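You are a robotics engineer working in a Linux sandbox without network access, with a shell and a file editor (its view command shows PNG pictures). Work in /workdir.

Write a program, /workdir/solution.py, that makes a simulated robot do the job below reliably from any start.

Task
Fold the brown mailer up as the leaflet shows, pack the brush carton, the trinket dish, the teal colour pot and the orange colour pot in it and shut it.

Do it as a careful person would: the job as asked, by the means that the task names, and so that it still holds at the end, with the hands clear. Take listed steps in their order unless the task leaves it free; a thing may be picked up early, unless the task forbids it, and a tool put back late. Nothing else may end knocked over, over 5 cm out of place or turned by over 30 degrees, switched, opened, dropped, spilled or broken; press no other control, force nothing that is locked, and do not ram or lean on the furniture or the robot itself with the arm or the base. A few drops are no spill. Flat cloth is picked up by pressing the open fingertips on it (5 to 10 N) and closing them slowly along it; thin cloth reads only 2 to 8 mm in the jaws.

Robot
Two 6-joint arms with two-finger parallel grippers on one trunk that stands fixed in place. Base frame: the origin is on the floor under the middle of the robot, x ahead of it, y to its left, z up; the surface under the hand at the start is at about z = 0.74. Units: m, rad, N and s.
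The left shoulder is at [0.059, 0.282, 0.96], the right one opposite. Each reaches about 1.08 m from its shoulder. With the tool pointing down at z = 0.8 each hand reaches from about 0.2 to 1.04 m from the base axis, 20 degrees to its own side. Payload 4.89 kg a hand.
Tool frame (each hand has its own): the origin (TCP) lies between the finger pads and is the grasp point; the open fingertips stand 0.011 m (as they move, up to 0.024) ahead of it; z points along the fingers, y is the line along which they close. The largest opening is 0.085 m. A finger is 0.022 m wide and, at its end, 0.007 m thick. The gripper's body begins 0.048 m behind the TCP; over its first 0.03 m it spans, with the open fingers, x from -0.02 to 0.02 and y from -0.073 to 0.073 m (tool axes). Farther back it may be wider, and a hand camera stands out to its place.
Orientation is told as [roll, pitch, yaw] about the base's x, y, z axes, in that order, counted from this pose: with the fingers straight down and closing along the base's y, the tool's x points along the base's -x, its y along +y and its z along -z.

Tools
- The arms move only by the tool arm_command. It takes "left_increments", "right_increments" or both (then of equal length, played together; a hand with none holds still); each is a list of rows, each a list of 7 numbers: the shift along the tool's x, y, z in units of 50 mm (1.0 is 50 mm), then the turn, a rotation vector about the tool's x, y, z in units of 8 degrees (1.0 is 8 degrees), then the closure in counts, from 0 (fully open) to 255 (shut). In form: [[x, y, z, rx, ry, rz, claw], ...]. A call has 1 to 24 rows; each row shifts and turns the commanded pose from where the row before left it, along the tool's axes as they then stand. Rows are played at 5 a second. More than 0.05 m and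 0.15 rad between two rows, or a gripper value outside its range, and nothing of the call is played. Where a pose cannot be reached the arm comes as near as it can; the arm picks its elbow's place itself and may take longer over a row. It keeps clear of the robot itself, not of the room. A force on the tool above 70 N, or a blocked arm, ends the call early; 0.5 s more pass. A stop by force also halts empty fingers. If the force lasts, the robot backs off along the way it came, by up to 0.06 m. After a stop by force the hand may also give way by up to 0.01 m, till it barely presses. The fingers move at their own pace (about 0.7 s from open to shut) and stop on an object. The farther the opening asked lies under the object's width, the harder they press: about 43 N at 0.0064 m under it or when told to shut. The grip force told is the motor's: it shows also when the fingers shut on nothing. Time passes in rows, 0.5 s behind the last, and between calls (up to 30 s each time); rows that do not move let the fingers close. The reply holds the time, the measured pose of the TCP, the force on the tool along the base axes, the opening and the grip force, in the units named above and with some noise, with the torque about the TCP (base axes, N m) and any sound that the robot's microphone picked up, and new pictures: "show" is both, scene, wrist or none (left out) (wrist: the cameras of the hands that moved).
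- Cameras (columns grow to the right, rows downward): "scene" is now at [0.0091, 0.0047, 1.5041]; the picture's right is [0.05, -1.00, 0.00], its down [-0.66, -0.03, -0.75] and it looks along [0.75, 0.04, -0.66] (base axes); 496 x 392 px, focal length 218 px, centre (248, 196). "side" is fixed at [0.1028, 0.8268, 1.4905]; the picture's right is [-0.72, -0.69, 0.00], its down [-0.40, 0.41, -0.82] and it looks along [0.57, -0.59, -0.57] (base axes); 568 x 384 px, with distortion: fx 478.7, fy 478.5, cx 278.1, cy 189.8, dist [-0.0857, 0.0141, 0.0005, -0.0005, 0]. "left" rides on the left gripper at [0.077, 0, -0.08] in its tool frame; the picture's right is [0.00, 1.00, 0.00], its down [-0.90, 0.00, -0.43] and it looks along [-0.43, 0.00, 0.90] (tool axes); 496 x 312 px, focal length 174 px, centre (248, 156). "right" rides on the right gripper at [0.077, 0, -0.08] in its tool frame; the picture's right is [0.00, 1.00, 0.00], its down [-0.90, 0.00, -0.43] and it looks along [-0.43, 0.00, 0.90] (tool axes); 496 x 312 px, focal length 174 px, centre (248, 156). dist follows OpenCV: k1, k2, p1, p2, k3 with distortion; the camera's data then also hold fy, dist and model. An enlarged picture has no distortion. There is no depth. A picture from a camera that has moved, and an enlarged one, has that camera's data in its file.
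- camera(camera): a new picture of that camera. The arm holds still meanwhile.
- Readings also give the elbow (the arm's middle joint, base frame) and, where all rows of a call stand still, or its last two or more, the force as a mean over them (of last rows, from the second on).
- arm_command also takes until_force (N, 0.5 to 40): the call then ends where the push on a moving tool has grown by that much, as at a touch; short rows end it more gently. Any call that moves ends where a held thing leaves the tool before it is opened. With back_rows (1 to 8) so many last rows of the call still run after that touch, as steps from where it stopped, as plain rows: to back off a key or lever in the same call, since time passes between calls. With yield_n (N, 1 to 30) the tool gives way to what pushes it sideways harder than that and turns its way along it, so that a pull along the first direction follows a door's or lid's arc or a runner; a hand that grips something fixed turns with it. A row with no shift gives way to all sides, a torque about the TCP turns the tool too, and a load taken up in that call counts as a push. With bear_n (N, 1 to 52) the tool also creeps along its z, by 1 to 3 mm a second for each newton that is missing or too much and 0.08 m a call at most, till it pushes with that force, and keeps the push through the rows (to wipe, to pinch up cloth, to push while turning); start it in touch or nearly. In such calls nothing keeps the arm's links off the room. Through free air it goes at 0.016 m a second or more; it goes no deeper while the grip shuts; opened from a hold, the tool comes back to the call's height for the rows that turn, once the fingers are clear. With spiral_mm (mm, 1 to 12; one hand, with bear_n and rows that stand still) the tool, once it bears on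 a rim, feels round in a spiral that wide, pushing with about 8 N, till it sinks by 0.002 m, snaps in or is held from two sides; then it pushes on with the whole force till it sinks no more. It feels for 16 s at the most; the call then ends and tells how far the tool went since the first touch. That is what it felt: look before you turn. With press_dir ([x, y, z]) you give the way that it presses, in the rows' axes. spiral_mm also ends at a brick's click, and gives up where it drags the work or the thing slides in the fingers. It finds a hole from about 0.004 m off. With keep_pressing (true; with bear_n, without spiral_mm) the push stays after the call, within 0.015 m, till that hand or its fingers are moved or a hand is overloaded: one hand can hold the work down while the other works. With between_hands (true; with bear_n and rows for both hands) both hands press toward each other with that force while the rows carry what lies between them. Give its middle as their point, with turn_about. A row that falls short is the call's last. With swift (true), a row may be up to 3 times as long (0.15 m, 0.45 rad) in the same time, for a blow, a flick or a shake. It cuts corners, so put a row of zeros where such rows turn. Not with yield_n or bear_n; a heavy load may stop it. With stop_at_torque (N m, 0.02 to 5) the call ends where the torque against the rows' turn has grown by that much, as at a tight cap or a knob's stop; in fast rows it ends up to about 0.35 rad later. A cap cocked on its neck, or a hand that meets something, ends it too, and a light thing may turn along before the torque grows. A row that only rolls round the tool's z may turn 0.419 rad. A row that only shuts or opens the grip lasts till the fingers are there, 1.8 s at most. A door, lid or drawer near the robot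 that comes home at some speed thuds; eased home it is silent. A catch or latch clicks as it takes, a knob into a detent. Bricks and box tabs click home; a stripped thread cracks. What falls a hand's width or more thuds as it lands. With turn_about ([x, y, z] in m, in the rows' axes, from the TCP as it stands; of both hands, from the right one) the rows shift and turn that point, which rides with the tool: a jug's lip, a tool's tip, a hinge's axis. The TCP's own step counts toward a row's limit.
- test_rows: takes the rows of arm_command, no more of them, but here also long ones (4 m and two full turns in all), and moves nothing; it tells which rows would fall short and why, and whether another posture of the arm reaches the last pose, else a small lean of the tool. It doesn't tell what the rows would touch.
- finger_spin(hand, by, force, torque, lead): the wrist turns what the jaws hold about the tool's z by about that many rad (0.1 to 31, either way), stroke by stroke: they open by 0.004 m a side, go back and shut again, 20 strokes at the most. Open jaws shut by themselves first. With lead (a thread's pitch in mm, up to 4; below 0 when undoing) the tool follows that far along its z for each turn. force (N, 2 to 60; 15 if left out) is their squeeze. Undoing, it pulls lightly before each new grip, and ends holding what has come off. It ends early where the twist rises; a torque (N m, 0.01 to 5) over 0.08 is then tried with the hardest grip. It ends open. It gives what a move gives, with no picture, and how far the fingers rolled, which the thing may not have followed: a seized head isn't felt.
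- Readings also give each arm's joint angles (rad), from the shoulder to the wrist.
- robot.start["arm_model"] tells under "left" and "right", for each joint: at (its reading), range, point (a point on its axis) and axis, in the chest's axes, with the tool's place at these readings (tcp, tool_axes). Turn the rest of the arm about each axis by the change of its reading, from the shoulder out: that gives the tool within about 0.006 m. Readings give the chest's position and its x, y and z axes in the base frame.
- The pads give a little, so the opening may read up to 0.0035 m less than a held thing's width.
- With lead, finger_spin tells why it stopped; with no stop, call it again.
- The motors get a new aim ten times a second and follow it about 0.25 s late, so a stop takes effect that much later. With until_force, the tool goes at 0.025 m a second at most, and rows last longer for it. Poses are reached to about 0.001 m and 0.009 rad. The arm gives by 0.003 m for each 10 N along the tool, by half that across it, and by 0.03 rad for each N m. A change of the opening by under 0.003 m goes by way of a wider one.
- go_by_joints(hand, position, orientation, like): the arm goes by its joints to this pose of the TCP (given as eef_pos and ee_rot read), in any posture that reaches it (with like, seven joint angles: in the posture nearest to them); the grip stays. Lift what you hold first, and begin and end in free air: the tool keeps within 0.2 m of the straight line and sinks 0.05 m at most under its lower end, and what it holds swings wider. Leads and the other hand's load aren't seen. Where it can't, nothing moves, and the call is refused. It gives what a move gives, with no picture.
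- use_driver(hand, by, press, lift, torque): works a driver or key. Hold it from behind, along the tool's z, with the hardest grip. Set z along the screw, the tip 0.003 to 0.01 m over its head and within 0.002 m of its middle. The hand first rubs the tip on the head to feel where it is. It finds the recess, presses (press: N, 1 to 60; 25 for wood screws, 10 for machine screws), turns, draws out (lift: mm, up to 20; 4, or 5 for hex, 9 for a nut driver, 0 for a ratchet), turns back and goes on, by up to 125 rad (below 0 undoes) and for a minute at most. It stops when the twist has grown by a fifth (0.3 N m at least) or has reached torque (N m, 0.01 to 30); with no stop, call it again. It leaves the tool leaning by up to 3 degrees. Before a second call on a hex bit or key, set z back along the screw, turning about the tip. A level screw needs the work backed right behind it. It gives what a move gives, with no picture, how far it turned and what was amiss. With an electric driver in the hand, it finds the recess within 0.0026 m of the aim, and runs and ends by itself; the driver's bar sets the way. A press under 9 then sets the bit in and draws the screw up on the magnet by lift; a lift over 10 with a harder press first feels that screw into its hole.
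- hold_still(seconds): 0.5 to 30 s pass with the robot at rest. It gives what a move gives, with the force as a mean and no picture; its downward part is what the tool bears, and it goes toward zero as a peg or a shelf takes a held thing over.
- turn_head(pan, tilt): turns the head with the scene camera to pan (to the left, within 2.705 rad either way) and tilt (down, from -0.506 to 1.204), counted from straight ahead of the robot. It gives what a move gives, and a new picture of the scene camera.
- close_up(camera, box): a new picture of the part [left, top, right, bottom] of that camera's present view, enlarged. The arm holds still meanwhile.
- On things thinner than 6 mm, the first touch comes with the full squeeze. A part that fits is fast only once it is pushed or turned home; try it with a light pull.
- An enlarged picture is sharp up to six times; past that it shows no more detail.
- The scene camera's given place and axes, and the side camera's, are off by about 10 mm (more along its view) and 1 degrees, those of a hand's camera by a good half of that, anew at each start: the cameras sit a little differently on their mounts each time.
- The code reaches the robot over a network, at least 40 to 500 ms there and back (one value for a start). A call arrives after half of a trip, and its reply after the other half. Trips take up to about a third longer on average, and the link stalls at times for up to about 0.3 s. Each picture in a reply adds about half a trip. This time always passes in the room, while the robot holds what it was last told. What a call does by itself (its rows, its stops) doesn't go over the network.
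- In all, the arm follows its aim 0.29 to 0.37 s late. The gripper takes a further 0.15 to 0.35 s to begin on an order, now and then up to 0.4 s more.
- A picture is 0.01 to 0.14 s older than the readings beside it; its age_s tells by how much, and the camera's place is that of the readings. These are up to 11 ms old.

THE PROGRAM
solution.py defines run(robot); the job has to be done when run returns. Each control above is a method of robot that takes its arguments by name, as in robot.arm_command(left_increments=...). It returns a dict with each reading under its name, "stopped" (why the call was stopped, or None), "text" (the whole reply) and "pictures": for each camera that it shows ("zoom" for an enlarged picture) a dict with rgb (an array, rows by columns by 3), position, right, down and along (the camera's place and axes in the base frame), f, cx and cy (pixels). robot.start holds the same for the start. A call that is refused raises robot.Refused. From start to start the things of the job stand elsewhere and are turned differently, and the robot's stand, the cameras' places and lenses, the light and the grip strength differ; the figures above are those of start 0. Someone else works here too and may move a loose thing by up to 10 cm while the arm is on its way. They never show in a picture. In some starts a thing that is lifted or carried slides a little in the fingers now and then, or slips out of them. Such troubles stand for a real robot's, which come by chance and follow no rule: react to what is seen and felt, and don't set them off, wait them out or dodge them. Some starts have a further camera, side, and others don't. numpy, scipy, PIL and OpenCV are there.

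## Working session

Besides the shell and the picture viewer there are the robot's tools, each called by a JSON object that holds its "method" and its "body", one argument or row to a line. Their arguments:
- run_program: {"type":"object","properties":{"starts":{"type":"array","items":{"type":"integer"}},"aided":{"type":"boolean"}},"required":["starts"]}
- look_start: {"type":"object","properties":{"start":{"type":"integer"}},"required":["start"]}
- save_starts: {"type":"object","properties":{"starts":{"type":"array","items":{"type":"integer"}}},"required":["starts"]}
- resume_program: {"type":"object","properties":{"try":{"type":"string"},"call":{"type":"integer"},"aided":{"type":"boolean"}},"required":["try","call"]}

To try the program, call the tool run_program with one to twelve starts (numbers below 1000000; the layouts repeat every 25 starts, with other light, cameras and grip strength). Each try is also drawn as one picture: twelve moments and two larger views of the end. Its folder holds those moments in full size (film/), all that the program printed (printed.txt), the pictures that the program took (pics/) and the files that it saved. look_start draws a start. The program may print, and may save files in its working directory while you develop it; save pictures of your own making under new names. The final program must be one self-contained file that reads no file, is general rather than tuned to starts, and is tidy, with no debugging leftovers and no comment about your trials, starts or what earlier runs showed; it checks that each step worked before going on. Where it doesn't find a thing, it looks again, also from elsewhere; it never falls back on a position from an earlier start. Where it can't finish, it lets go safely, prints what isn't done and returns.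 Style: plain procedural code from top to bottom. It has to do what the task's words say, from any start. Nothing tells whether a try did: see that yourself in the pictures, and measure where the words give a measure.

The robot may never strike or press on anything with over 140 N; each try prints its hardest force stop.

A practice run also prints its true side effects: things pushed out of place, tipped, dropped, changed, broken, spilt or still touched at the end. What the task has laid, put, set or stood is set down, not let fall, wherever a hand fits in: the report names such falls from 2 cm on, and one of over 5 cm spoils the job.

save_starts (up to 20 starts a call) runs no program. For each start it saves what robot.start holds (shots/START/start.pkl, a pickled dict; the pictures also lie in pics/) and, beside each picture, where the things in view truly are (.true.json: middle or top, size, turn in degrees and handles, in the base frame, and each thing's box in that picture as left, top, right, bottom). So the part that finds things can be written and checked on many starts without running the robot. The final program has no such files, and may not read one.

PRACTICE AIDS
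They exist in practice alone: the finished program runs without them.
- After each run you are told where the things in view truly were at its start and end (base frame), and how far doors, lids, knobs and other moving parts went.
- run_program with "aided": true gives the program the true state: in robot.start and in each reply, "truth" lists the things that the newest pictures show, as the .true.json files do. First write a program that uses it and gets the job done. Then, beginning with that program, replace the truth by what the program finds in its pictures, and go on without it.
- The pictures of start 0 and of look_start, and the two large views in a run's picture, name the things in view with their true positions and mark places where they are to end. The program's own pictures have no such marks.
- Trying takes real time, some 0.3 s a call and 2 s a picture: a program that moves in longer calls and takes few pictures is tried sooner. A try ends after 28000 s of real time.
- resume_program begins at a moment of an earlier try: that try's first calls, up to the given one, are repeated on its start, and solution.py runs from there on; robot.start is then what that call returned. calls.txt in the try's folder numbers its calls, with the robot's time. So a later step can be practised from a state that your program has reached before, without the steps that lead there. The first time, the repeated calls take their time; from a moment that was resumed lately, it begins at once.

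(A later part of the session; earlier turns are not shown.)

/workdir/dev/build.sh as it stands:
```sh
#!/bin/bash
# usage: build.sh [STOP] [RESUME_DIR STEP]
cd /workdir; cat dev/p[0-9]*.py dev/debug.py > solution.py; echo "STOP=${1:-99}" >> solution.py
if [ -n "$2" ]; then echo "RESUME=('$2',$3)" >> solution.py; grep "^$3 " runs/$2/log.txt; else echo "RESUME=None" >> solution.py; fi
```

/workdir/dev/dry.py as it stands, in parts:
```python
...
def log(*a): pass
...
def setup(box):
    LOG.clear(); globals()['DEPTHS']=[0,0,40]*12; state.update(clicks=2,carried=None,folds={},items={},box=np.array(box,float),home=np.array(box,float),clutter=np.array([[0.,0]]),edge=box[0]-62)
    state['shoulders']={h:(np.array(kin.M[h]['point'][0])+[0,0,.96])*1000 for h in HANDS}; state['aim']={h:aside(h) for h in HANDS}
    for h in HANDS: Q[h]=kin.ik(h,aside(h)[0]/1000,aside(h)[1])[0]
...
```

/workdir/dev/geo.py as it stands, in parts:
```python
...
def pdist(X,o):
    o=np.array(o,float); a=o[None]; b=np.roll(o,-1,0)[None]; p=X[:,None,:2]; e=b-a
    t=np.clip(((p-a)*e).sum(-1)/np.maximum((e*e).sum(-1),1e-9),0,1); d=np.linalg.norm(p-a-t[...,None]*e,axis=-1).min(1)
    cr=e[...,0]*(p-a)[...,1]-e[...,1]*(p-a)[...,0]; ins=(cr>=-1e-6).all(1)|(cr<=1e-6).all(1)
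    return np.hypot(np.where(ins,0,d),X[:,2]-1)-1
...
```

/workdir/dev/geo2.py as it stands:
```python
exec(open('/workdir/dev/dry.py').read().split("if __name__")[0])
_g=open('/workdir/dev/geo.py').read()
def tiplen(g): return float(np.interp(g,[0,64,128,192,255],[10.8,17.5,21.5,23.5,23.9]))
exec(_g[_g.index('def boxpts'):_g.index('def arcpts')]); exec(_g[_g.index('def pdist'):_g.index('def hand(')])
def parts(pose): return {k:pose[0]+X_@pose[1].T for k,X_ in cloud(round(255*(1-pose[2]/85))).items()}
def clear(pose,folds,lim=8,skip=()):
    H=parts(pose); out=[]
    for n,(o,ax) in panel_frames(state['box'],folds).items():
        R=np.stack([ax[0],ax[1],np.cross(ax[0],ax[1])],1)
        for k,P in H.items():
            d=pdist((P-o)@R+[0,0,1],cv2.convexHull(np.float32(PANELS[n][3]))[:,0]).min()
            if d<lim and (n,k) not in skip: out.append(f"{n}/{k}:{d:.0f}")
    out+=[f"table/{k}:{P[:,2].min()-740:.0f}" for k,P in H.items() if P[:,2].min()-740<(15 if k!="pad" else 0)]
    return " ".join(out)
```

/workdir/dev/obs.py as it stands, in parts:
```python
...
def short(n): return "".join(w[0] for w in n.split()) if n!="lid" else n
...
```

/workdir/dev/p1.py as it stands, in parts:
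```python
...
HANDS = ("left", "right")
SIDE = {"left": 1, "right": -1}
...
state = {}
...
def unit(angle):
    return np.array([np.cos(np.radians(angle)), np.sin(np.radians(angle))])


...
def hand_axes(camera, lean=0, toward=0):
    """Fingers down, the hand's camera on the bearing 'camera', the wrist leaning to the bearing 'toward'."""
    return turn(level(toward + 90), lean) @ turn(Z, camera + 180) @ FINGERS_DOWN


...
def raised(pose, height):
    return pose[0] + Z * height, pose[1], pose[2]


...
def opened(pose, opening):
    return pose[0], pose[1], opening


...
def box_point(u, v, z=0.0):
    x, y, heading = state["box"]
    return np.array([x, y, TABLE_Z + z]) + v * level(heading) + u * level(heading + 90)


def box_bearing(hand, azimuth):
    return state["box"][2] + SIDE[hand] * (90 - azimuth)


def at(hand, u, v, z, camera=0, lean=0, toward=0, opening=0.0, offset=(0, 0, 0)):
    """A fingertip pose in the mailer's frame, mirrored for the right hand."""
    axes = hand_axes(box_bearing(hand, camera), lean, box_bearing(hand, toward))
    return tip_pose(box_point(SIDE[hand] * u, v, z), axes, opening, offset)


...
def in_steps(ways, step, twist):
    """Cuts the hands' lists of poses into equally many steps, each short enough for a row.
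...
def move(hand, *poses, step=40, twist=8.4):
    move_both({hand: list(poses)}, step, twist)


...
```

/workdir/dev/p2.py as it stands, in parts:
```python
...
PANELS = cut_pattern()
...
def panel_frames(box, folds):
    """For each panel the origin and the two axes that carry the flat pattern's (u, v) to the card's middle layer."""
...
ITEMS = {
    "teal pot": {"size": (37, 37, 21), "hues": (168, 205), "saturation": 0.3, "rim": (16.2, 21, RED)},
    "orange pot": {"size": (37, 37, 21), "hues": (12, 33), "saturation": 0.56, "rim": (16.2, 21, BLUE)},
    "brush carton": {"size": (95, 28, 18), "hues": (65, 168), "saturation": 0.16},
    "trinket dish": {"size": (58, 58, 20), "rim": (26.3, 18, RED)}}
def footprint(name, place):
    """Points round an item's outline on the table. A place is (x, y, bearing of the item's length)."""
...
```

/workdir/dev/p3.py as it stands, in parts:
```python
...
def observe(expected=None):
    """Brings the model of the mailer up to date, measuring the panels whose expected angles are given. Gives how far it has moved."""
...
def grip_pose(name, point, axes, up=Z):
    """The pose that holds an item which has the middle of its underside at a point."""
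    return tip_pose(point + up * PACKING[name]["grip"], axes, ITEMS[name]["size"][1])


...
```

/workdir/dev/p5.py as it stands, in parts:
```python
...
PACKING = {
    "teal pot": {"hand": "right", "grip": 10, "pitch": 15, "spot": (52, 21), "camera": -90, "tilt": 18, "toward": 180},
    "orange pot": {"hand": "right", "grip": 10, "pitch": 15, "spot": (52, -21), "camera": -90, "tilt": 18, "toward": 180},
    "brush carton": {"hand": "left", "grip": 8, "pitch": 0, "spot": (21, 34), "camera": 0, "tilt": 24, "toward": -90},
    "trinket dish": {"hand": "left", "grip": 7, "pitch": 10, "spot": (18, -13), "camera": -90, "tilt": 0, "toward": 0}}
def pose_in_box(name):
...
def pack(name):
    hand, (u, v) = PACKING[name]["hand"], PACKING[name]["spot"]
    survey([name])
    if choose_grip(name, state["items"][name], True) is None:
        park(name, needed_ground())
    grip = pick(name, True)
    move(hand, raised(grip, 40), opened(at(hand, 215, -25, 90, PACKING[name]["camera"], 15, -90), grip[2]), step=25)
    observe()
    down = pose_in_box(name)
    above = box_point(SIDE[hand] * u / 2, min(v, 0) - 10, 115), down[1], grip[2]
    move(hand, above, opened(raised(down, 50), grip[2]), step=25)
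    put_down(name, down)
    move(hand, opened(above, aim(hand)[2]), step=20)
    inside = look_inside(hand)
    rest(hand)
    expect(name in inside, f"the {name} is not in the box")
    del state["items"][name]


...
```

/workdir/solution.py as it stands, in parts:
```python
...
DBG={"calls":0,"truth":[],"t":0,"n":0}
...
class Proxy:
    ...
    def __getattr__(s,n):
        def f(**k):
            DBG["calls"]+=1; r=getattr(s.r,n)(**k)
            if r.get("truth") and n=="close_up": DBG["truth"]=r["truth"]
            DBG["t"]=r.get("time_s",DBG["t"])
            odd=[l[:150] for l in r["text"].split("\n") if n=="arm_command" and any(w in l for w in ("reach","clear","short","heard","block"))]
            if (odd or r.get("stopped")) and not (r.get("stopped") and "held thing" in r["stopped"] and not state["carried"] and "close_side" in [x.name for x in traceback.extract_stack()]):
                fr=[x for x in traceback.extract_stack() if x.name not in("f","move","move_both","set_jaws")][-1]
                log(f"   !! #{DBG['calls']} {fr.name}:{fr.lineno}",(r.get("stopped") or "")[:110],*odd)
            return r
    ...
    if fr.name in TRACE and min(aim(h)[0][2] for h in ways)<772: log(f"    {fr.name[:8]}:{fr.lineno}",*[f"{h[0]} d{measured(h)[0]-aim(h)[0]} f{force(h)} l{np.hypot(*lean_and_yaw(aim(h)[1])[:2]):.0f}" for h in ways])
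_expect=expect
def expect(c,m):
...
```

View /workdir/runs/045_start0/film.png

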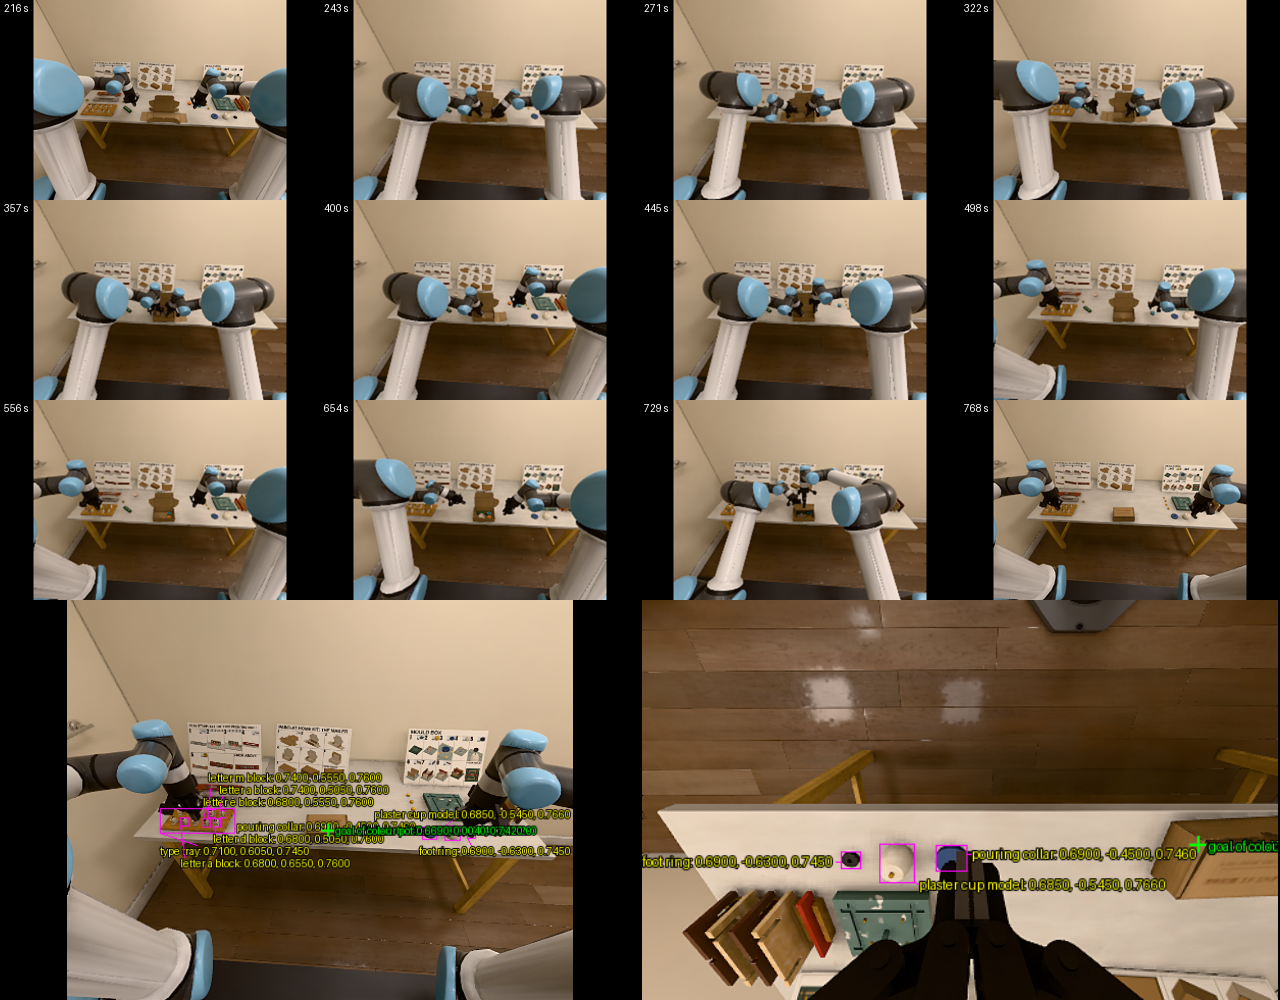

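```bash
cd /workdir/dev && python - <<'E'
s=open('p5.py').read()
s=s.replace('''    move(hand, raised(grip, 40), opened(at(hand, 215, -25, 90, PACKING[name]["camera"], 15, -90), grip[2]), step=25)
    observe()
    down = pose_in_box(name)
    above = box_point(SIDE[hand] * u / 2, min(v, 0) - 10, 115), down[1], grip[2]
    move(hand, above, opened(raised(down, 50), grip[2]), step=25)
''','''    camera = box_bearing(hand, PACKING[name]["camera"])
    beside = opened(grip_pose(name, box_point(SIDE[hand] * 200, 0, 32), hand_axes(camera, PACKING[name]["pitch"], camera)), grip[2])
    move(hand, raised(grip, 32), beside, step=25)
    observe()
    down = pose_in_box(name)
    above = box_point(SIDE[hand] * u / 2, min(v, 0) - 10, 108), down[1], grip[2]
    move(hand, (box_point(SIDE[hand] * 175, -15, 108), down[1], grip[2]), above, opened(raised(down, 50), grip[2]), step=25)
''')
open('p5.py','w').write(s)
s=open('debug.py').read()
s=s.replace('''            DBG["t"]=''','''            if r.get("truth") and n=="camera": DBG["hand truth"]=r["truth"]
            DBG["t"]=''')
s=s.replace('''_expect=expect''','''_inside=look_inside
def look_inside(hand):
    P=_inside(hand); loc=lambda p:np.array([(p[:2]-state["box"][:2])@unit(state["box"][2]+90),(p[:2]-state["box"][:2])@unit(state["box"][2])])
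    T=[(t["name"],np.array(t["centre"])*1000) for t in DBG.get("hand truth",[]) if "centre" in t and t["name"] in("colour pot","brush carton","trinket dish")]
    log("  in",*[f"{short(n)}{loc(p)}" for n,p in P.items()],"|",*[f"{short(n)}{np.append(loc(p),p[2]-740)}" for n,p in T if abs(loc(p)).max()<100]); return P
_expect=expect''')
open('debug.py','w').write(s)
E
cat > sum.py <<'E'
import sys,glob,re
for d in sorted(glob.glob(f'/workdir/runs/{sys.argv[1]}_*'),key=lambda d:int(d.split('start')[1])):
    try: L=open(d+'/log.txt').read().split('\n')
    except FileNotFoundError: print(d,'no log'); continue
    print('==',d.split('/')[-1]); step=''; vals=[]; ins=''; clicks=0
    for l in L:
        if re.match(r'\d+ ',l): step=l.split(' #')[0]
        elif l.startswith('  in'): ins=l
        elif 'click' in l and 'lock_side' in l: clicks+=l.split('heard')[1].count('click')
        elif l.startswith(('   !!','   TT','end')): print(' ',step,'|',l.strip()[:190].replace('; the commanded pose is now the measured one',''))
        elif l.startswith('  o'):
            s=float(re.search(r' s(\d\.\d+)',l).group(1)); e=re.search(r' e\[(.*?)\]',l); e=[abs(float(x)) for x in e.group(1).split()] if e else [0]
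            if s<0.65 or max(e)>2: print(' ',step,'|',l.strip()[:150])
            vals+=re.findall(r' (\w+=\S+)',l)
    print('  ',' '.join(v for v in vals if not re.match('lid=-?[0-4](/|$)|..e=-',v)),f'clicks {clicks}'); print(ins) if ins else 0
E
cat > t22.py <<'E'
exec(open('/workdir/dev/geo2.py').read())
setup((707,0,0))
F={"back wall":87,"front wall":87,"lid":-2}
for h in HANDS: F.update({f"{h} {p}":90 for p in ("wall top","inner wall","front ear","back ear","outer wall")})
for name in PACKING:
    hand,(u,v)=PACKING[name]["hand"],PACKING[name]["spot"]; w=ITEMS[name]["size"][1]
    camera = box_bearing(hand, PACKING[name]["camera"])
    beside = opened(grip_pose(name, box_point(SIDE[hand] * 200, 0, 32), hand_axes(camera, PACKING[name]["pitch"], camera)), w)
    down = pose_in_box(name); above = box_point(SIDE[hand] * u / 2, min(v, 0) - 10, 108), down[1], w
    state['aim'][hand]=beside; P=in_steps({hand:[(box_point(SIDE[hand] * 175, -15, 108), down[1], w), above, raised(down, 50),down]},15,8)[hand]
    R=down[1].T@(np.array([[*p,740+z] for p in footprint(name,np.array([0,0,camera])) for z in (0,20)])-grip_pose(name,np.array([0,0,740.]),hand_axes(camera,PACKING[name]["pitch"],camera))[0]).T if 0 else None
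    g=grip_pose(name,np.array([0,0,740.]),hand_axes(camera,PACKING[name]["pitch"],camera)); L=(np.array([[*p,740+z] for p in footprint(name,np.array([0,0,camera])) for z in (0,20)])-g[0])@g[1]
    print(name)
    for k,p in enumerate([beside]+P):
        X_=p[0]+L@p[1].T; d=min(pdist((X_-o)@np.stack([ax[0],ax[1],np.cross(ax[0],ax[1])],1)+[0,0,1],cv2.convexHull(np.float32(PANELS[n][3]))[:,0]).min() for n,(o,ax) in panel_frames(state['box'],F).items() if n!='base')
        c=clear(p,F,6)
        if c or d<10: print('  ',k,p[0]-[707,0,740],f'item {d:.0f} low {X_[:,2].min()-740:.0f}',c)
E
python t22.py
```

```text
teal pot
   21 [ 15. -41.  38.] item 16 low 3 base/pad:6
orange pot
   20 [-27. -41.  38.] item 16 low 3 base/pad:6 front wall/link:4
brush carton
   22 [20. 21. 37.] item 10 low 3 base/pad:5
trinket dish
```

```bash
cd /workdir/dev && ./build.sh
```

```text
(no output)
```

{"method": "run_program", "body": {
  "starts": [1,2,3,4,5,6,7,8],
  "aided": true
}}

```text
start 1: the program ran to its end; ended at 887 s after 428 calls; force stops 0; side effects: none; picture: runs/046_start1/film.png
truly, at the start (base frame, m): brown mailer middle [0.758, -0.063, 0.741], turned -76.0 degrees; brush carton middle [0.841, 0.243, 0.749], turned 179.0 degrees; brown mailer inside top [0.761, -0.062, 0.742], turned -76.0 degrees; trinket dish middle [0.878, 0.331, 0.75], turned 77.0 degrees; colour pot middle [0.698, -0.293, 0.75], turned -100.0 degrees; colour pot middle [0.974, -0.205, 0.75], turned 141.0 degrees; brown mailer right front ear middle [0.706, -0.192, 0.741], turned to -0.0 degrees (shut 90.0, open 0.0); brown mailer front wall middle [0.677, -0.083, 0.741], turned to 0.0 degrees (shut 90.0, open 0.0); brown mailer right outer wall middle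 [0.786, -0.177, 0.741], turned to -0.0 degrees (shut 90.0, open 0.0); brown mailer right wall top middle [0.793, -0.206, 0.741], turned to 0.0 degrees (shut 90.0, open 0.0); brown mailer right inner wall middle [0.8, -0.234, 0.741], turned to 0.0 degrees (shut 90.0, open 0.0); brown mailer left front ear middle [0.651, 0.027, 0.741], turned to -0.0 degrees (shut 90.0, open 0.0); pouring collar middle [0.69, -0.45, 0.746], turned -90.0 degrees; brown mailer left inner wall middle [0.715, 0.108, 0.741], turned to 0.0 degrees (shut 90.0, open 0.0); mould key middle [0.785, -0.423, 0.748], turned -90.0 degrees; brown mailer right back ear middle [0.864, -0.153, 0.741], turned to 0.0 degrees (shut 90.0, open 0.0)
truly, at the end (base frame, m): brown mailer middle [0.667, 0.005, 0.741], turned -89.0 degrees; brush carton middle [0.701, 0.033, 0.751], turned 90.0 degrees; brown mailer inside top [0.671, 0.005, 0.742], turned -89.0 degrees; trinket dish middle [0.652, 0.024, 0.752], turned 75.0 degrees; colour pot middle [0.688, -0.042, 0.752], turned -100.0 degrees; colour pot middle [0.65, -0.045, 0.752], turned 142.0 degrees; letter d block middle [0.68, 0.505, 0.76], turned 94.0 degrees; pouring collar middle [0.69, -0.45, 0.746], turned -90.0 degrees; letter e block middle [0.68, 0.555, 0.76], turned -93.0 degrees; plaster cup model middle [0.685, -0.545, 0.766], turned -90.0 degrees; letter a block middle [0.74, 0.505, 0.76], turned -85.0 degrees; letter h block middle [0.68, 0.605, 0.76], turned -87.0 degrees; letter m block middle [0.74, 0.555, 0.76], turned -92.0 degrees; type tray middle [0.71, 0.605, 0.745], turned -90.0 degrees; letter a block middle [0.68, 0.655, 0.76], turned -94.0 degrees; foot ring middle [0.69, -0.63, 0.745], turned -90.0 degrees
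truly, parts that move: brown mailer right front ear turns from 90 (shut) to 0 (open) degrees: -0 at the start, -48.4 to 164.2 on the way, 89.5 at the end; brown mailer front wall turns from 90 (shut) to 0 (open) degrees: 0 at the start, 0 to 157.8 on the way, 85.9 at the end; brown mailer right outer wall turns from 90 (shut) to 0 (open) degrees: -0 at the start, -0.1 to 90.8 on the way, 89.5 at the end; brown mailer right wall top turns from 90 (shut) to 0 (open) degrees: 0 at the start, -0.7 to 95 on the way, 88.6 at the end; brown mailer right inner wall turns from 90 (shut) to 0 (open) degrees: 0 at the start, 0 to 99.7 on the way, 90.6 at the end; brown mailer left front ear turns from 90 (shut) to 0 (open) degrees: -0 at the start, -48.4 to 163.6 on the way, 89.5 at the end; brown mailer left inner wall turns from 90 (shut) to 0 (open) degrees: 0 at the start, 0 to 106 on the way, 90.9 at the end; brown mailer right back ear turns from 90 (shut) to 0 (open) degrees: 0 at the start, -38.2 to 165.8 on the way, 89.5 at the end
fold_side: the right side flap has not lifted
The mailer is folded, packed and shut.

start 2: the program ran to its end; ended at 635 s after 375 calls; force stops 0; side effects: none; picture: runs/046_start2/film.png
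truly, at the start (base frame, m): brown mailer middle [0.772, -0.011, 0.741], turned -91.0 degrees; brush carton middle [0.738, 0.332, 0.749], turned 83.0 degrees; brown mailer inside top [0.776, -0.011, 0.742], turned -91.0 degrees; trinket dish middle [0.951, 0.301, 0.75], turned 9.0 degrees; colour pot middle [0.649, -0.206, 0.75], turned 171.0 degrees; colour pot middle [1.017, -0.181, 0.75], turned 29.0 degrees; brown mailer right front ear middle [0.688, -0.122, 0.741], turned to -0.0 degrees (shut 90.0, open 0.0); pouring collar middle [0.69, -0.45, 0.746], turned -90.0 degrees; brown mailer right inner wall middle [0.768, -0.187, 0.741], turned to 0.0 degrees (shut 90.0, open 0.0); brown mailer left inner wall middle [0.776, 0.165, 0.741], turned to 0.0 degrees (shut 90.0, open 0.0); brown mailer right wall top middle [0.769, -0.158, 0.741], turned to 0.0 degrees (shut 90.0, open 0.0); brown mailer left wall top middle [0.775, 0.136, 0.741], turned to 0.0 degrees (shut 90.0, open 0.0); brown mailer left front ear middle [0.693, 0.104, 0.741], turned to -0.0 degrees (shut 90.0, open 0.0); brown mailer right outer wall middle [0.769, -0.129, 0.741], turned to -0.0 degrees (shut 90.0, open 0.0); brass thumb nut middle [0.83, 0.415, 0.746], turned -90.0 degrees; letter d block middle [0.68, 0.505, 0.76], turned 94.0 degrees
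truly, at the end (base frame, m): brown mailer middle [0.655, 0.026, 0.741], turned -90.0 degrees; brush carton middle [0.738, 0.332, 0.749], turned 83.0 degrees; brown mailer inside top [0.659, 0.026, 0.742], turned -90.0 degrees; trinket dish middle [0.951, 0.301, 0.75], turned 9.0 degrees; colour pot middle [0.674, -0.019, 0.752], turned 177.0 degrees; colour pot middle [0.633, -0.041, 0.752], turned 26.0 degrees; brown mailer right wall top middle [0.655, -0.063, 0.795], turned to 93.7 degrees (shut 90.0, open 0.0); brown mailer right front ear middle [0.621, -0.063, 0.768], turned to 89.5 degrees (shut 90.0, open 0.0); brown mailer right inner wall middle [0.655, -0.061, 0.768], turned to 86.7 degrees (shut 90.0, open 0.0); brown mailer right outer wall middle [0.655, -0.065, 0.768], turned to 89.5 degrees (shut 90.0, open 0.0); brown mailer right back ear middle [0.688, -0.063, 0.768], turned to 89.5 degrees (shut 90.0, open 0.0); brown mailer front wall middle [0.597, 0.026, 0.768], turned to 85.2 degrees (shut 90.0, open 0.0); brown mailer right lid wing middle [0.721, -0.077, 0.851], turned to 0.0 degrees (shut 90.0, open 0.0); brown mailer lid middle [0.721, 0.025, 0.849], turned to -0.7 degrees (shut 90.0, open 0.0); brown mailer back wall middle [0.713, 0.025, 0.768], turned to 85.2 degrees (shut 90.0, open 0.0); brown mailer tuck flap middle [0.728, 0.025, 0.928], turned to -0.0 degrees (shut 90.0, open 0.0)
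truly, parts that move: brown mailer right front ear turns from 90 (shut) to 0 (open) degrees: -0 at the start, -41.9 to 165.1 on the way, 89.5 at the end; brown mailer right inner wall turns from 90 (shut) to 0 (open) degrees: 0 at the start, 0 to 96.1 on the way, 86.7 at the end; brown mailer left inner wall turns from 90 (shut) to 0 (open) degrees: 0 at the start, 0 to 99.9 on the way, 90.7 at the end; brown mailer right wall top turns from 90 (shut) to 0 (open) degrees: 0 at the start, -0.2 to 97.4 on the way, 93.7 at the end; brown mailer left wall top turns from 90 (shut) to 0 (open) degrees: 0 at the start, 0 to 93.6 on the way, 88.6 at the end; brown mailer left front ear turns from 90 (shut) to 0 (open) degrees: -0 at the start, -41.9 to 164.9 on the way, 89.4 at the end; brown mailer right outer wall turns from 90 (shut) to 0 (open) degrees: -0 at the start, -0.2 to 90.6 on the way, 89.5 at the end; brown mailer front wall turns from 90 (shut) to 0 (open) degrees: 0 at the start, 0 to 156.2 on the way, 85.2 at the end
make_room: a pose is out of reach
let_go: a pose is out of reach
pack: the orange pot is not in the box
TROUBLE the fingers keep missing the orange pot

start 3: the program ran to its end; ended at 534 s after 333 calls; force stops 0; side effects: none; picture: runs/046_start3/film.png
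truly, at the start (base frame, m): brown mailer middle [0.86, -0.097, 0.741], turned 88.0 degrees; brush carton middle [0.964, 0.169, 0.749], turned 20.0 degrees; brown mailer inside top [0.856, -0.097, 0.742], turned 88.0 degrees; trinket dish middle [0.889, 0.25, 0.75], turned -95.0 degrees; colour pot middle [1.023, -0.34, 0.75], turned -57.0 degrees; colour pot middle [0.831, -0.352, 0.75], turned 15.0 degrees; pouring collar middle [0.74, -0.55, 0.746], turned -90.0 degrees; mould key middle [0.835, -0.523, 0.748], turned -90.0 degrees; plaster cup model middle [0.735, -0.645, 0.766], turned -90.0 degrees; brown mailer left lid wing middle [0.69, -0.193, 0.741], turned to 0.0 degrees (shut 90.0, open 0.0); brown mailer left inner wall middle [0.854, -0.273, 0.741], turned to 0.0 degrees (shut 90.0, open 0.0); mould key middle [0.89, -0.518, 0.748], turned -90.0 degrees; brown mailer left back ear middle [0.775, -0.207, 0.741], turned to 0.0 degrees (shut 90.0, open 0.0); brown mailer left wall top middle [0.855, -0.244, 0.741], turned to 0.0 degrees (shut 90.0, open 0.0); brown mailer right lid wing middle [0.697, 0.012, 0.741], turned to 0.0 degrees (shut 90.0, open 0.0); brown mailer left outer wall middle [0.856, -0.215, 0.741], turned to -0.0 degrees (shut 90.0, open 0.0)
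truly, at the end (base frame, m): brown mailer middle [0.714, -0.042, 0.741], turned -87.0 degrees; brush carton middle [0.784, 0.291, 0.749], turned 0.0 degrees; brown mailer inside top [0.718, -0.042, 0.742], turned -87.0 degrees; trinket dish middle [0.935, 0.251, 0.75], turned -50.0 degrees; colour pot middle [1.023, -0.34, 0.75], turned -57.0 degrees; colour pot middle [0.831, -0.352, 0.75], turned 15.0 degrees; brown mailer left wall top middle [0.707, 0.082, 0.786], turned to 48.4 degrees (shut 90.0, open 0.0); brown mailer left lid wing middle [0.779, 0.065, 0.851], turned to -0.5 degrees (shut 90.0, open 0.0); brown mailer right lid wing middle [0.789, -0.14, 0.851], turned to 4.0 degrees (shut 90.0, open 0.0); brown mailer left inner wall middle [0.708, 0.056, 0.796], turned to 61.8 degrees (shut 90.0, open 0.0); brown mailer right inner wall middle [0.724, -0.218, 0.741], turned to -0.0 degrees (shut 90.0, open 0.0); brown mailer right wall top middle [0.722, -0.189, 0.741], turned to 0.1 degrees (shut 90.0, open 0.0); brown mailer left outer wall middle [0.708, 0.066, 0.762], turned to 51.7 degrees (shut 90.0, open 0.0); brown mailer left front ear middle [0.675, 0.045, 0.768], turned to 89.3 degrees (shut 90.0, open 0.0); brown mailer right front ear middle [0.685, -0.131, 0.768], turned to 92.6 degrees (shut 90.0, open 0.0); brown mailer right outer wall middle [0.72, -0.16, 0.741], turned to 0.1 degrees (shut 90.0, open 0.0)
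truly, parts that move: brown mailer left lid wing turns from 90 (shut) to 0 (open) degrees: 0 at the start, -0.5 to 1 on the way, -0.5 at the end; brown mailer left inner wall turns from 90 (shut) to 0 (open) degrees: 0 at the start, 0 to 108 on the way, 61.8 at the end; brown mailer left back ear turns from 90 (shut) to 0 (open) degrees: 0 at the start, -37.4 to 165.3 on the way, 89.5 at the end; brown mailer left wall top turns from 90 (shut) to 0 (open) degrees: 0 at the start, 0 to 94.1 on the way, 48.4 at the end; brown mailer right lid wing turns from 90 (shut) to 0 (open) degrees: 0 at the start, 0 to 4 on the way, 4 at the end; brown mailer left outer wall turns from 90 (shut) to 0 (open) degrees: -0 at the start, -0.2 to 90.8 on the way, 51.7 at the end; brown mailer back wall turns from 90 (shut) to 0 (open) degrees: -0 at the start, -0.2 to 154.8 on the way, 83.1 at the end; brown mailer lid turns from 90 (shut) to 0 (open) degrees: -0 at the start, -1.6 to 2.2 on the way, -1.5 at the end
fold_side: the left side flap has not lifted
fold_side: the left wall has not locked
TROUBLE the left wall has not locked

start 4: the program ran to its end; ended at 553 s after 323 calls; force stops 0; side effects: none; picture: runs/046_start4/film.png
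truly, at the start (base frame, m): brown mailer middle [0.76, -0.075, 0.741], turned -75.0 degrees; brush carton middle [0.714, 0.27, 0.749], turned 12.0 degrees; brown mailer inside top [0.764, -0.074, 0.742], turned -75.0 degrees; trinket dish middle [0.842, 0.175, 0.75], turned 93.0 degrees; colour pot middle [0.829, -0.419, 0.75], turned 110.0 degrees; colour pot middle [0.957, -0.272, 0.75], turned -134.0 degrees; pouring collar middle [0.69, -0.55, 0.746], turned -90.0 degrees; mould key middle [0.785, -0.523, 0.748], turned -90.0 degrees; mould key middle [0.84, -0.518, 0.748], turned -90.0 degrees; plaster cup model middle [0.685, -0.645, 0.766], turned -90.0 degrees; brown mailer right front ear middle [0.712, -0.205, 0.741], turned to -0.0 degrees (shut 90.0, open 0.0); brown mailer right inner wall middle [0.807, -0.245, 0.741], turned to 0.0 degrees (shut 90.0, open 0.0); brown mailer left inner wall middle [0.713, 0.095, 0.741], turned to 0.0 degrees (shut 90.0, open 0.0); brown mailer left front ear middle [0.652, 0.012, 0.741], turned to -0.0 degrees (shut 90.0, open 0.0); brown mailer left wall top middle [0.721, 0.067, 0.741], turned to 0.0 degrees (shut 90.0, open 0.0); brown mailer right wall top middle [0.799, -0.217, 0.741], turned to 0.0 degrees (shut 90.0, open 0.0)
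truly, at the end (base frame, m): brown mailer middle [0.662, -0.039, 0.741], turned -90.0 degrees; brush carton middle [0.708, 0.328, 0.749], turned 9.0 degrees; brown mailer inside top [0.666, -0.039, 0.742], turned -90.0 degrees; trinket dish middle [0.875, 0.2, 0.75], turned 93.0 degrees; colour pot middle [0.685, -0.09, 0.752], turned 110.0 degrees; colour pot middle [0.643, -0.092, 0.752], turned -135.0 degrees; letter e block middle [0.68, 0.455, 0.76], turned -93.0 degrees; letter d block middle [0.68, 0.405, 0.76], turned 94.0 degrees; letter h block middle [0.68, 0.505, 0.76], turned -87.0 degrees; letter a block middle [0.68, 0.555, 0.76], turned -94.0 degrees; pouring collar middle [0.69, -0.55, 0.746], turned -90.0 degrees; type tray middle [0.71, 0.505, 0.745], turned -90.0 degrees; letter m block middle [0.74, 0.455, 0.76], turned -92.0 degrees; letter a block middle [0.74, 0.405, 0.76], turned -85.0 degrees; letter k block middle [0.74, 0.505, 0.76], turned -86.0 degrees; letter d block middle [0.74, 0.555, 0.76], turned 87.0 degrees
truly, parts that move: brown mailer right front ear turns from 90 (shut) to 0 (open) degrees: -0 at the start, -48 to 162.5 on the way, 89.5 at the end; brown mailer right inner wall turns from 90 (shut) to 0 (open) degrees: 0 at the start, 0 to 104.8 on the way, 90.7 at the end; brown mailer left inner wall turns from 90 (shut) to 0 (open) degrees: 0 at the start, 0 to 92.9 on the way, 90.2 at the end; brown mailer left front ear turns from 90 (shut) to 0 (open) degrees: -0 at the start, -48 to 164.5 on the way, 89.5 at the end; brown mailer left wall top turns from 90 (shut) to 0 (open) degrees: 0 at the start, 0 to 100 on the way, 89 at the end; brown mailer right wall top turns from 90 (shut) to 0 (open) degrees: 0 at the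 start, 0 to 102 on the way, 88.6 at the end; brown mailer front wall turns from 90 (shut) to 0 (open) degrees: 0 at the start, 0 to 157.7 on the way, 86.1 at the end; brown mailer left outer wall turns from 90 (shut) to 0 (open) degrees: -0 at the start, -0.2 to 90.5 on the way, 89.5 at the end
pack: the brush carton cannot be gripped where it is
pack: the brush carton cannot be gripped where it is
TROUBLE the brush carton cannot be gripped where it is

start 5: the program ran to its end; ended at 710 s after 446 calls; force stops 0; side effects: none; picture: runs/046_start5/film.png
truly, at the start (base frame, m): brown mailer middle [0.848, 0.089, 0.741], turned 115.0 degrees; brush carton middle [0.695, 0.354, 0.749], turned -12.0 degrees; brown mailer inside top [0.844, 0.087, 0.742], turned 115.0 degrees; trinket dish middle [0.662, 0.243, 0.75], turned -170.0 degrees; colour pot middle [0.9, -0.224, 0.75], turned -86.0 degrees; colour pot middle [0.767, -0.315, 0.75], turned 83.0 degrees; brown mailer left lid wing middle [0.74, -0.075, 0.741], turned to 0.0 degrees (shut 90.0, open 0.0); brown mailer tuck flap middle [0.627, -0.015, 0.741], turned to -0.0 degrees (shut 90.0, open 0.0); pouring collar middle [0.69, -0.45, 0.746], turned -90.0 degrees; brown mailer right lid wing middle [0.653, 0.111, 0.741], turned to 0.0 degrees (shut 90.0, open 0.0); mould key middle [0.785, -0.423, 0.748], turned -90.0 degrees; brown mailer lid middle [0.698, 0.019, 0.741], turned to -0.0 degrees (shut 90.0, open 0.0); brown mailer left back ear middle [0.822, -0.048, 0.741], turned to 0.0 degrees (shut 90.0, open 0.0); brown mailer right back ear middle [0.726, 0.157, 0.741], turned to 0.0 degrees (shut 90.0, open 0.0); mould key middle [0.84, -0.418, 0.748], turned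 -90.0 degrees; brown mailer right inner wall middle [0.773, 0.248, 0.741], turned to 0.0 degrees (shut 90.0, open 0.0)
truly, at the end (base frame, m): brown mailer middle [0.659, 0.002, 0.741], turned -88.0 degrees; brush carton middle [0.696, 0.024, 0.751], turned -89.0 degrees; brown mailer inside top [0.663, 0.002, 0.742], turned -88.0 degrees; trinket dish middle [0.646, 0.02, 0.752], turned -172.0 degrees; colour pot middle [0.683, -0.046, 0.752], turned -82.0 degrees; colour pot middle [0.636, -0.049, 0.752], turned 84.0 degrees; letter d block middle [0.68, 0.505, 0.76], turned 94.0 degrees; pouring collar middle [0.69, -0.45, 0.746], turned -90.0 degrees; letter e block middle [0.68, 0.555, 0.76], turned -93.0 degrees; plaster cup model middle [0.685, -0.545, 0.766], turned -90.0 degrees; letter a block middle [0.74, 0.505, 0.76], turned -85.0 degrees; letter h block middle [0.68, 0.605, 0.76], turned -87.0 degrees; letter m block middle [0.74, 0.555, 0.76], turned -92.0 degrees; type tray middle [0.71, 0.605, 0.745], turned -90.0 degrees; letter a block middle [0.68, 0.655, 0.76], turned -94.0 degrees; foot ring middle [0.69, -0.63, 0.745], turned -90.0 degrees
truly, parts that move: brown mailer left lid wing turns from 90 (shut) to 0 (open) degrees: 0 at the start, 0 to 162.2 on the way, 93 at the end; brown mailer tuck flap turns from 90 (shut) to 0 (open) degrees: -0 at the start, -0 to 103.6 on the way, 83.5 at the end; brown mailer right lid wing turns from 90 (shut) to 0 (open) degrees: 0 at the start, -0.4 to 165.1 on the way, 94.7 at the end; brown mailer lid turns from 90 (shut) to 0 (open) degrees: -0 at the start, -6.2 to 94.8 on the way, 94.8 at the end; brown mailer left back ear turns from 90 (shut) to 0 (open) degrees: 0 at the start, -40.8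 to 163.1 on the way, 89.4 at the end; brown mailer right back ear turns from 90 (shut) to 0 (open) degrees: 0 at the start, -40.8 to 153.7 on the way, 89.4 at the end; brown mailer right inner wall turns from 90 (shut) to 0 (open) degrees: 0 at the start, 0 to 101.1 on the way, 90.3 at the end; brown mailer back wall turns from 90 (shut) to 0 (open) degrees: -0 at the start, -0.2 to 155.6 on the way, 84.4 at the end
The mailer is folded, packed and shut.

start 6: the program ran to its end; ended at 178 s after 102 calls; force stops 0; side effects: none; picture: runs/046_start6/film.png
truly, at the start (base frame, m): brown mailer middle [0.814, -0.205, 0.741], turned 14.0 degrees; brush carton middle [0.745, 0.205, 0.749], turned 147.0 degrees; brown mailer inside top [0.813, -0.201, 0.742], turned 14.0 degrees; trinket dish middle [0.987, 0.155, 0.75], turned -74.0 degrees; colour pot middle [0.956, -0.345, 0.75], turned 148.0 degrees; colour pot middle [0.767, -0.437, 0.75], turned -58.0 degrees; brown mailer left inner wall middle [0.643, -0.247, 0.741], turned to -0.0 degrees (shut 90.0, open 0.0); brown mailer left wall top middle [0.671, -0.24, 0.741], turned to -0.0 degrees (shut 90.0, open 0.0); brown mailer left front ear middle [0.724, -0.311, 0.741], turned to -0.0 degrees (shut 90.0, open 0.0); brown mailer left outer wall middle [0.699, -0.233, 0.741], turned to -0.0 degrees (shut 90.0, open 0.0); brown mailer left back ear middle [0.685, -0.153, 0.741], turned to 0.0 degrees (shut 90.0, open 0.0); brown mailer tuck flap middle [0.756, 0.032, 0.741], turned to -0.0 degrees (shut 90.0, open 0.0); letter d block middle [0.73, 0.405, 0.76], turned 94.0 degrees; pouring collar middle [0.74, -0.55, 0.746], turned -90.0 degrees; brown mailer front wall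 middle [0.834, -0.285, 0.741], turned to 0.0 degrees (shut 90.0, open 0.0); letter a block middle [0.79, 0.405, 0.76], turned -85.0 degrees
truly, at the end (base frame, m): brown mailer middle [0.781, -0.071, 0.741], turned -7.0 degrees; brush carton middle [0.744, 0.279, 0.749], turned -180.0 degrees; brown mailer inside top [0.781, -0.067, 0.742], turned -7.0 degrees; trinket dish middle [0.977, 0.22, 0.75], turned -60.0 degrees; colour pot middle [0.956, -0.345, 0.75], turned 148.0 degrees; colour pot middle [0.767, -0.437, 0.75], turned -58.0 degrees; brown mailer right lid wing middle [0.903, 0.082, 0.741], turned to -0.0 degrees (shut 90.0, open 0.0); brown mailer right back ear middle [0.903, -0.004, 0.741], turned to 0.1 degrees (shut 90.0, open 0.0); brown mailer lid middle [0.801, 0.092, 0.741], turned to 0.0 degrees (shut 90.0, open 0.0); brown mailer back wall middle [0.791, 0.011, 0.741], turned to -0.0 degrees (shut 90.0, open 0.0); brown mailer left lid wing middle [0.7, 0.107, 0.741], turned to -0.0 degrees (shut 90.0, open 0.0); brown mailer right outer wall middle [0.898, -0.086, 0.741], turned to 0.0 degrees (shut 90.0, open 0.0); brown mailer right wall top middle [0.927, -0.09, 0.741], turned to 0.0 degrees (shut 90.0, open 0.0); brown mailer left back ear middle [0.679, 0.023, 0.741], turned to 0.1 degrees (shut 90.0, open 0.0); brown mailer right inner wall middle [0.956, -0.093, 0.741], turned to 0.0 degrees (shut 90.0, open 0.0); brown mailer tuck flap middle [0.811, 0.17, 0.741], turned to 0.0 degrees (shut 90.0, open 0.0)
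truly, parts that move: brown mailer left inner wall turns from 90 (shut) to 0 (open) degrees: -0 at the start, -0 to -0 on the way, -0 at the end; brown mailer left wall top turns from 90 (shut) to 0 (open) degrees: -0 at the start, -0 to -0 on the way, -0 at the end; brown mailer left front ear turns from 90 (shut) to 0 (open) degrees: -0 at the start, -0 to -0 on the way, -0 at the end; brown mailer left outer wall turns from 90 (shut) to 0 (open) degrees: -0 at the start, -0 to -0 on the way, 0 at the end; brown mailer left back ear turns from 90 (shut) to 0 (open) degrees: 0 at the start, 0 to 0.1 on the way, 0.1 at the end; brown mailer tuck flap turns from 90 (shut) to 0 (open) degrees: -0 at the start, -0 to -0 on the way, 0 at the end; brown mailer front wall turns from 90 (shut) to 0 (open) degrees: 0 at the start, 0 to 0 on the way, 0 at the end; brown mailer back wall turns from 90 (shut) to 0 (open) degrees: -0 at the start, -0 to -0 on the way, -0 at the end
bring_home: a pose is out of reach
let_go: a pose is out of reach
let_go: a pose is out of reach
let_go: a pose is out of reach
bring_home: stopped in row 1 (left hand): the arm was blocked (arm near the other arm); the commanded pose is now the measured one
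let_go: a pose is out of reach
let_go: a pose is out of reach
let_go: a pose is out of reach
TROUBLE stopped in row 1 (left hand): the arm was blocked (arm near the other arm); the commanded pose is now the measured one

start 7: the program ran to its end; ended at 805 s after 489 calls; force stops 0; side effects: none; picture: runs/046_start7/film.png
truly, at the start (base frame, m): brown mailer middle [0.838, 0.059, 0.741], turned 87.0 degrees; brush carton middle [0.745, 0.313, 0.749], turned -151.0 degrees; brown mailer inside top [0.834, 0.059, 0.742], turned 87.0 degrees; trinket dish middle [0.985, 0.229, 0.75], turned 167.0 degrees; colour pot middle [0.709, -0.234, 0.75], turned -116.0 degrees; colour pot middle [0.969, -0.379, 0.75], turned 167.0 degrees; brown mailer left lid wing middle [0.665, -0.034, 0.741], turned to 0.0 degrees (shut 90.0, open 0.0); brown mailer left inner wall middle [0.828, -0.117, 0.741], turned to 0.0 degrees (shut 90.0, open 0.0); pouring collar middle [0.74, -0.5, 0.746], turned -90.0 degrees; brown mailer left back ear middle [0.75, -0.049, 0.741], turned to 0.0 degrees (shut 90.0, open 0.0); brown mailer right lid wing middle [0.677, 0.171, 0.741], turned to 0.0 degrees (shut 90.0, open 0.0); brown mailer left wall top middle [0.83, -0.088, 0.741], turned to 0.0 degrees (shut 90.0, open 0.0); mould key middle [0.835, -0.473, 0.748], turned -90.0 degrees; letter d block middle [0.73, 0.455, 0.76], turned 94.0 degrees; brown mailer tuck flap middle [0.594, 0.072, 0.741], turned to -0.0 degrees (shut 90.0, open 0.0); brown mailer left outer wall middle [0.831, -0.059, 0.741], turned to -0.0 degrees (shut 90.0, open 0.0)
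truly, at the end (base frame, m): brown mailer middle [0.708, -0.028, 0.741], turned -90.0 degrees; brush carton middle [0.742, -0.009, 0.751], turned 90.0 degrees; brown mailer inside top [0.712, -0.029, 0.742], turned -90.0 degrees; trinket dish middle [0.697, -0.009, 0.752], turned 167.0 degrees; colour pot middle [0.727, -0.078, 0.752], turned -117.0 degrees; colour pot middle [0.688, -0.077, 0.752], turned 168.0 degrees; letter d block middle [0.73, 0.455, 0.76], turned 94.0 degrees; letter e block middle [0.73, 0.505, 0.76], turned -93.0 degrees; pouring collar middle [0.74, -0.5, 0.746], turned -90.0 degrees; plaster cup model middle [0.735, -0.595, 0.766], turned -90.0 degrees; letter a block middle [0.79, 0.455, 0.76], turned -85.0 degrees; letter m block middle [0.79, 0.505, 0.76], turned -92.0 degrees; type tray middle [0.76, 0.555, 0.745], turned -90.0 degrees; letter k block middle [0.79, 0.555, 0.76], turned -86.0 degrees; mould key middle [0.835, -0.473, 0.748], turned -90.0 degrees; brown mailer right front ear middle [0.675, -0.117, 0.768], turned to 89.5 degrees (shut 90.0, open 0.0)
truly, parts that move: brown mailer left lid wing turns from 90 (shut) to 0 (open) degrees: 0 at the start, -0.6 to 165 on the way, 94.8 at the end; brown mailer left inner wall turns from 90 (shut) to 0 (open) degrees: 0 at the start, 0 to 104.7 on the way, 90.6 at the end; brown mailer left back ear turns from 90 (shut) to 0 (open) degrees: 0 at the start, -45.8 to 157.9 on the way, 89.5 at the end; brown mailer right lid wing turns from 90 (shut) to 0 (open) degrees: 0 at the start, -0.3 to 167.9 on the way, 96.6 at the end; brown mailer left wall top turns from 90 (shut) to 0 (open) degrees: 0 at the start, 0 to 97.2 on the way, 88.6 at the end; brown mailer tuck flap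 turns from 90 (shut) to 0 (open) degrees: -0 at the start, -0 to 102.6 on the way, 85.8 at the end; brown mailer left outer wall turns from 90 (shut) to 0 (open) degrees: -0 at the start, -0.2 to 90.9 on the way, 89.5 at the end; brown mailer lid turns from 90 (shut) to 0 (open) degrees: -0 at the start, -7.4 to 92.5 on the way, 92.5 at the end
fold_side: the left side flap has not lifted
The mailer is folded, packed and shut.

start 8: the program ran to its end; ended at 684 s after 365 calls; force stops 0; side effects: kit teal on the floor; kit orange on the floor; kit orange was dropped, not set down; colour pot was let fall 74 cm into its place; picture: runs/046_start8/film.png
truly, at the start (base frame, m): brown mailer middle [0.753, 0.037, 0.741], turned -68.0 degrees; brush carton middle [0.693, 0.293, 0.749], turned -168.0 degrees; brown mailer inside top [0.756, 0.039, 0.742], turned -68.0 degrees; trinket dish middle [0.867, 0.286, 0.75], turned 145.0 degrees; colour pot middle [0.718, -0.225, 0.75], turned 85.0 degrees; colour pot middle [0.91, -0.166, 0.75], turned -49.0 degrees; mould key middle [0.785, -0.423, 0.748], turned -90.0 degrees; pouring collar middle [0.69, -0.45, 0.746], turned -90.0 degrees; mould key middle [0.84, -0.418, 0.748], turned -90.0 degrees; plaster cup model middle [0.685, -0.545, 0.766], turned -90.0 degrees; mould key middle [0.895, -0.424, 0.748], turned -90.0 degrees; brown mailer right inner wall middle [0.82, -0.126, 0.741], turned to 0.0 degrees (shut 90.0, open 0.0); brown mailer right front ear middle [0.72, -0.098, 0.741], turned to -0.0 degrees (shut 90.0, open 0.0); mould key middle [0.95, -0.42, 0.748], turned -90.0 degrees; brown mailer right wall top middle [0.809, -0.099, 0.741], turned to 0.0 degrees (shut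 90.0, open 0.0); brown mailer left inner wall middle [0.686, 0.2, 0.741], turned to 0.0 degrees (shut 90.0, open 0.0)
truly, at the end (base frame, m): brown mailer middle [0.467, 0.146, 0.081], turned -90.0 degrees; brush carton middle [0.693, 0.293, 0.749], turned -168.0 degrees; brown mailer inside top [0.464, 0.146, 0.084], turned -90.0 degrees; trinket dish middle [0.867, 0.286, 0.75], turned 145.0 degrees; colour pot middle [0.225, 0.078, 0.01], turned 22.0 degrees; colour pot middle [0.512, -0.025, 0.01], turned -100.0 degrees; letter d block middle [0.68, 0.505, 0.76], turned 94.0 degrees; pouring collar middle [0.69, -0.45, 0.746], turned -90.0 degrees; plaster cup model middle [0.685, -0.545, 0.766], turned -90.0 degrees; letter e block middle [0.68, 0.555, 0.76], turned -93.0 degrees; letter h block middle [0.68, 0.605, 0.76], turned -87.0 degrees; letter a block middle [0.74, 0.505, 0.76], turned -85.0 degrees; letter m block middle [0.74, 0.555, 0.76], turned -92.0 degrees; type tray middle [0.71, 0.605, 0.745], turned -90.0 degrees; foot ring middle [0.69, -0.63, 0.745], turned -90.0 degrees; letter a block middle [0.68, 0.655, 0.76], turned -94.0 degrees
truly, parts that move: brown mailer right inner wall turns from 90 (shut) to 0 (open) degrees: 0 at the start, 0 to 105.5 on the way, 90.7 at the end; brown mailer right front ear turns from 90 (shut) to 0 (open) degrees: -0 at the start, -57.2 to 166.9 on the way, 89.5 at the end; brown mailer right wall top turns from 90 (shut) to 0 (open) degrees: 0 at the start, 0 to 97.3 on the way, 88.5 at the end; brown mailer left inner wall turns from 90 (shut) to 0 (open) degrees: 0 at the start, 0 to 105.8 on the way, 91.1 at the end; brown mailer left outer wall turns from 90 (shut) to 0 (open) degrees: -0 at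 the start, -0.2 to 90.8 on the way, 89.5 at the end; brown mailer back wall turns from 90 (shut) to 0 (open) degrees: -0 at the start, -0.2 to 156.6 on the way, 85.6 at the end; brown mailer front wall turns from 90 (shut) to 0 (open) degrees: 0 at the start, 0 to 160.1 on the way, 85.6 at the end; brown mailer left back ear turns from 90 (shut) to 0 (open) degrees: 0 at the start, -45.5 to 165.1 on the way, 89.5 at the end
pack: the teal pot is not where it was
pack: the orange pot is not in the box
TROUBLE not in sight: orange pot
```

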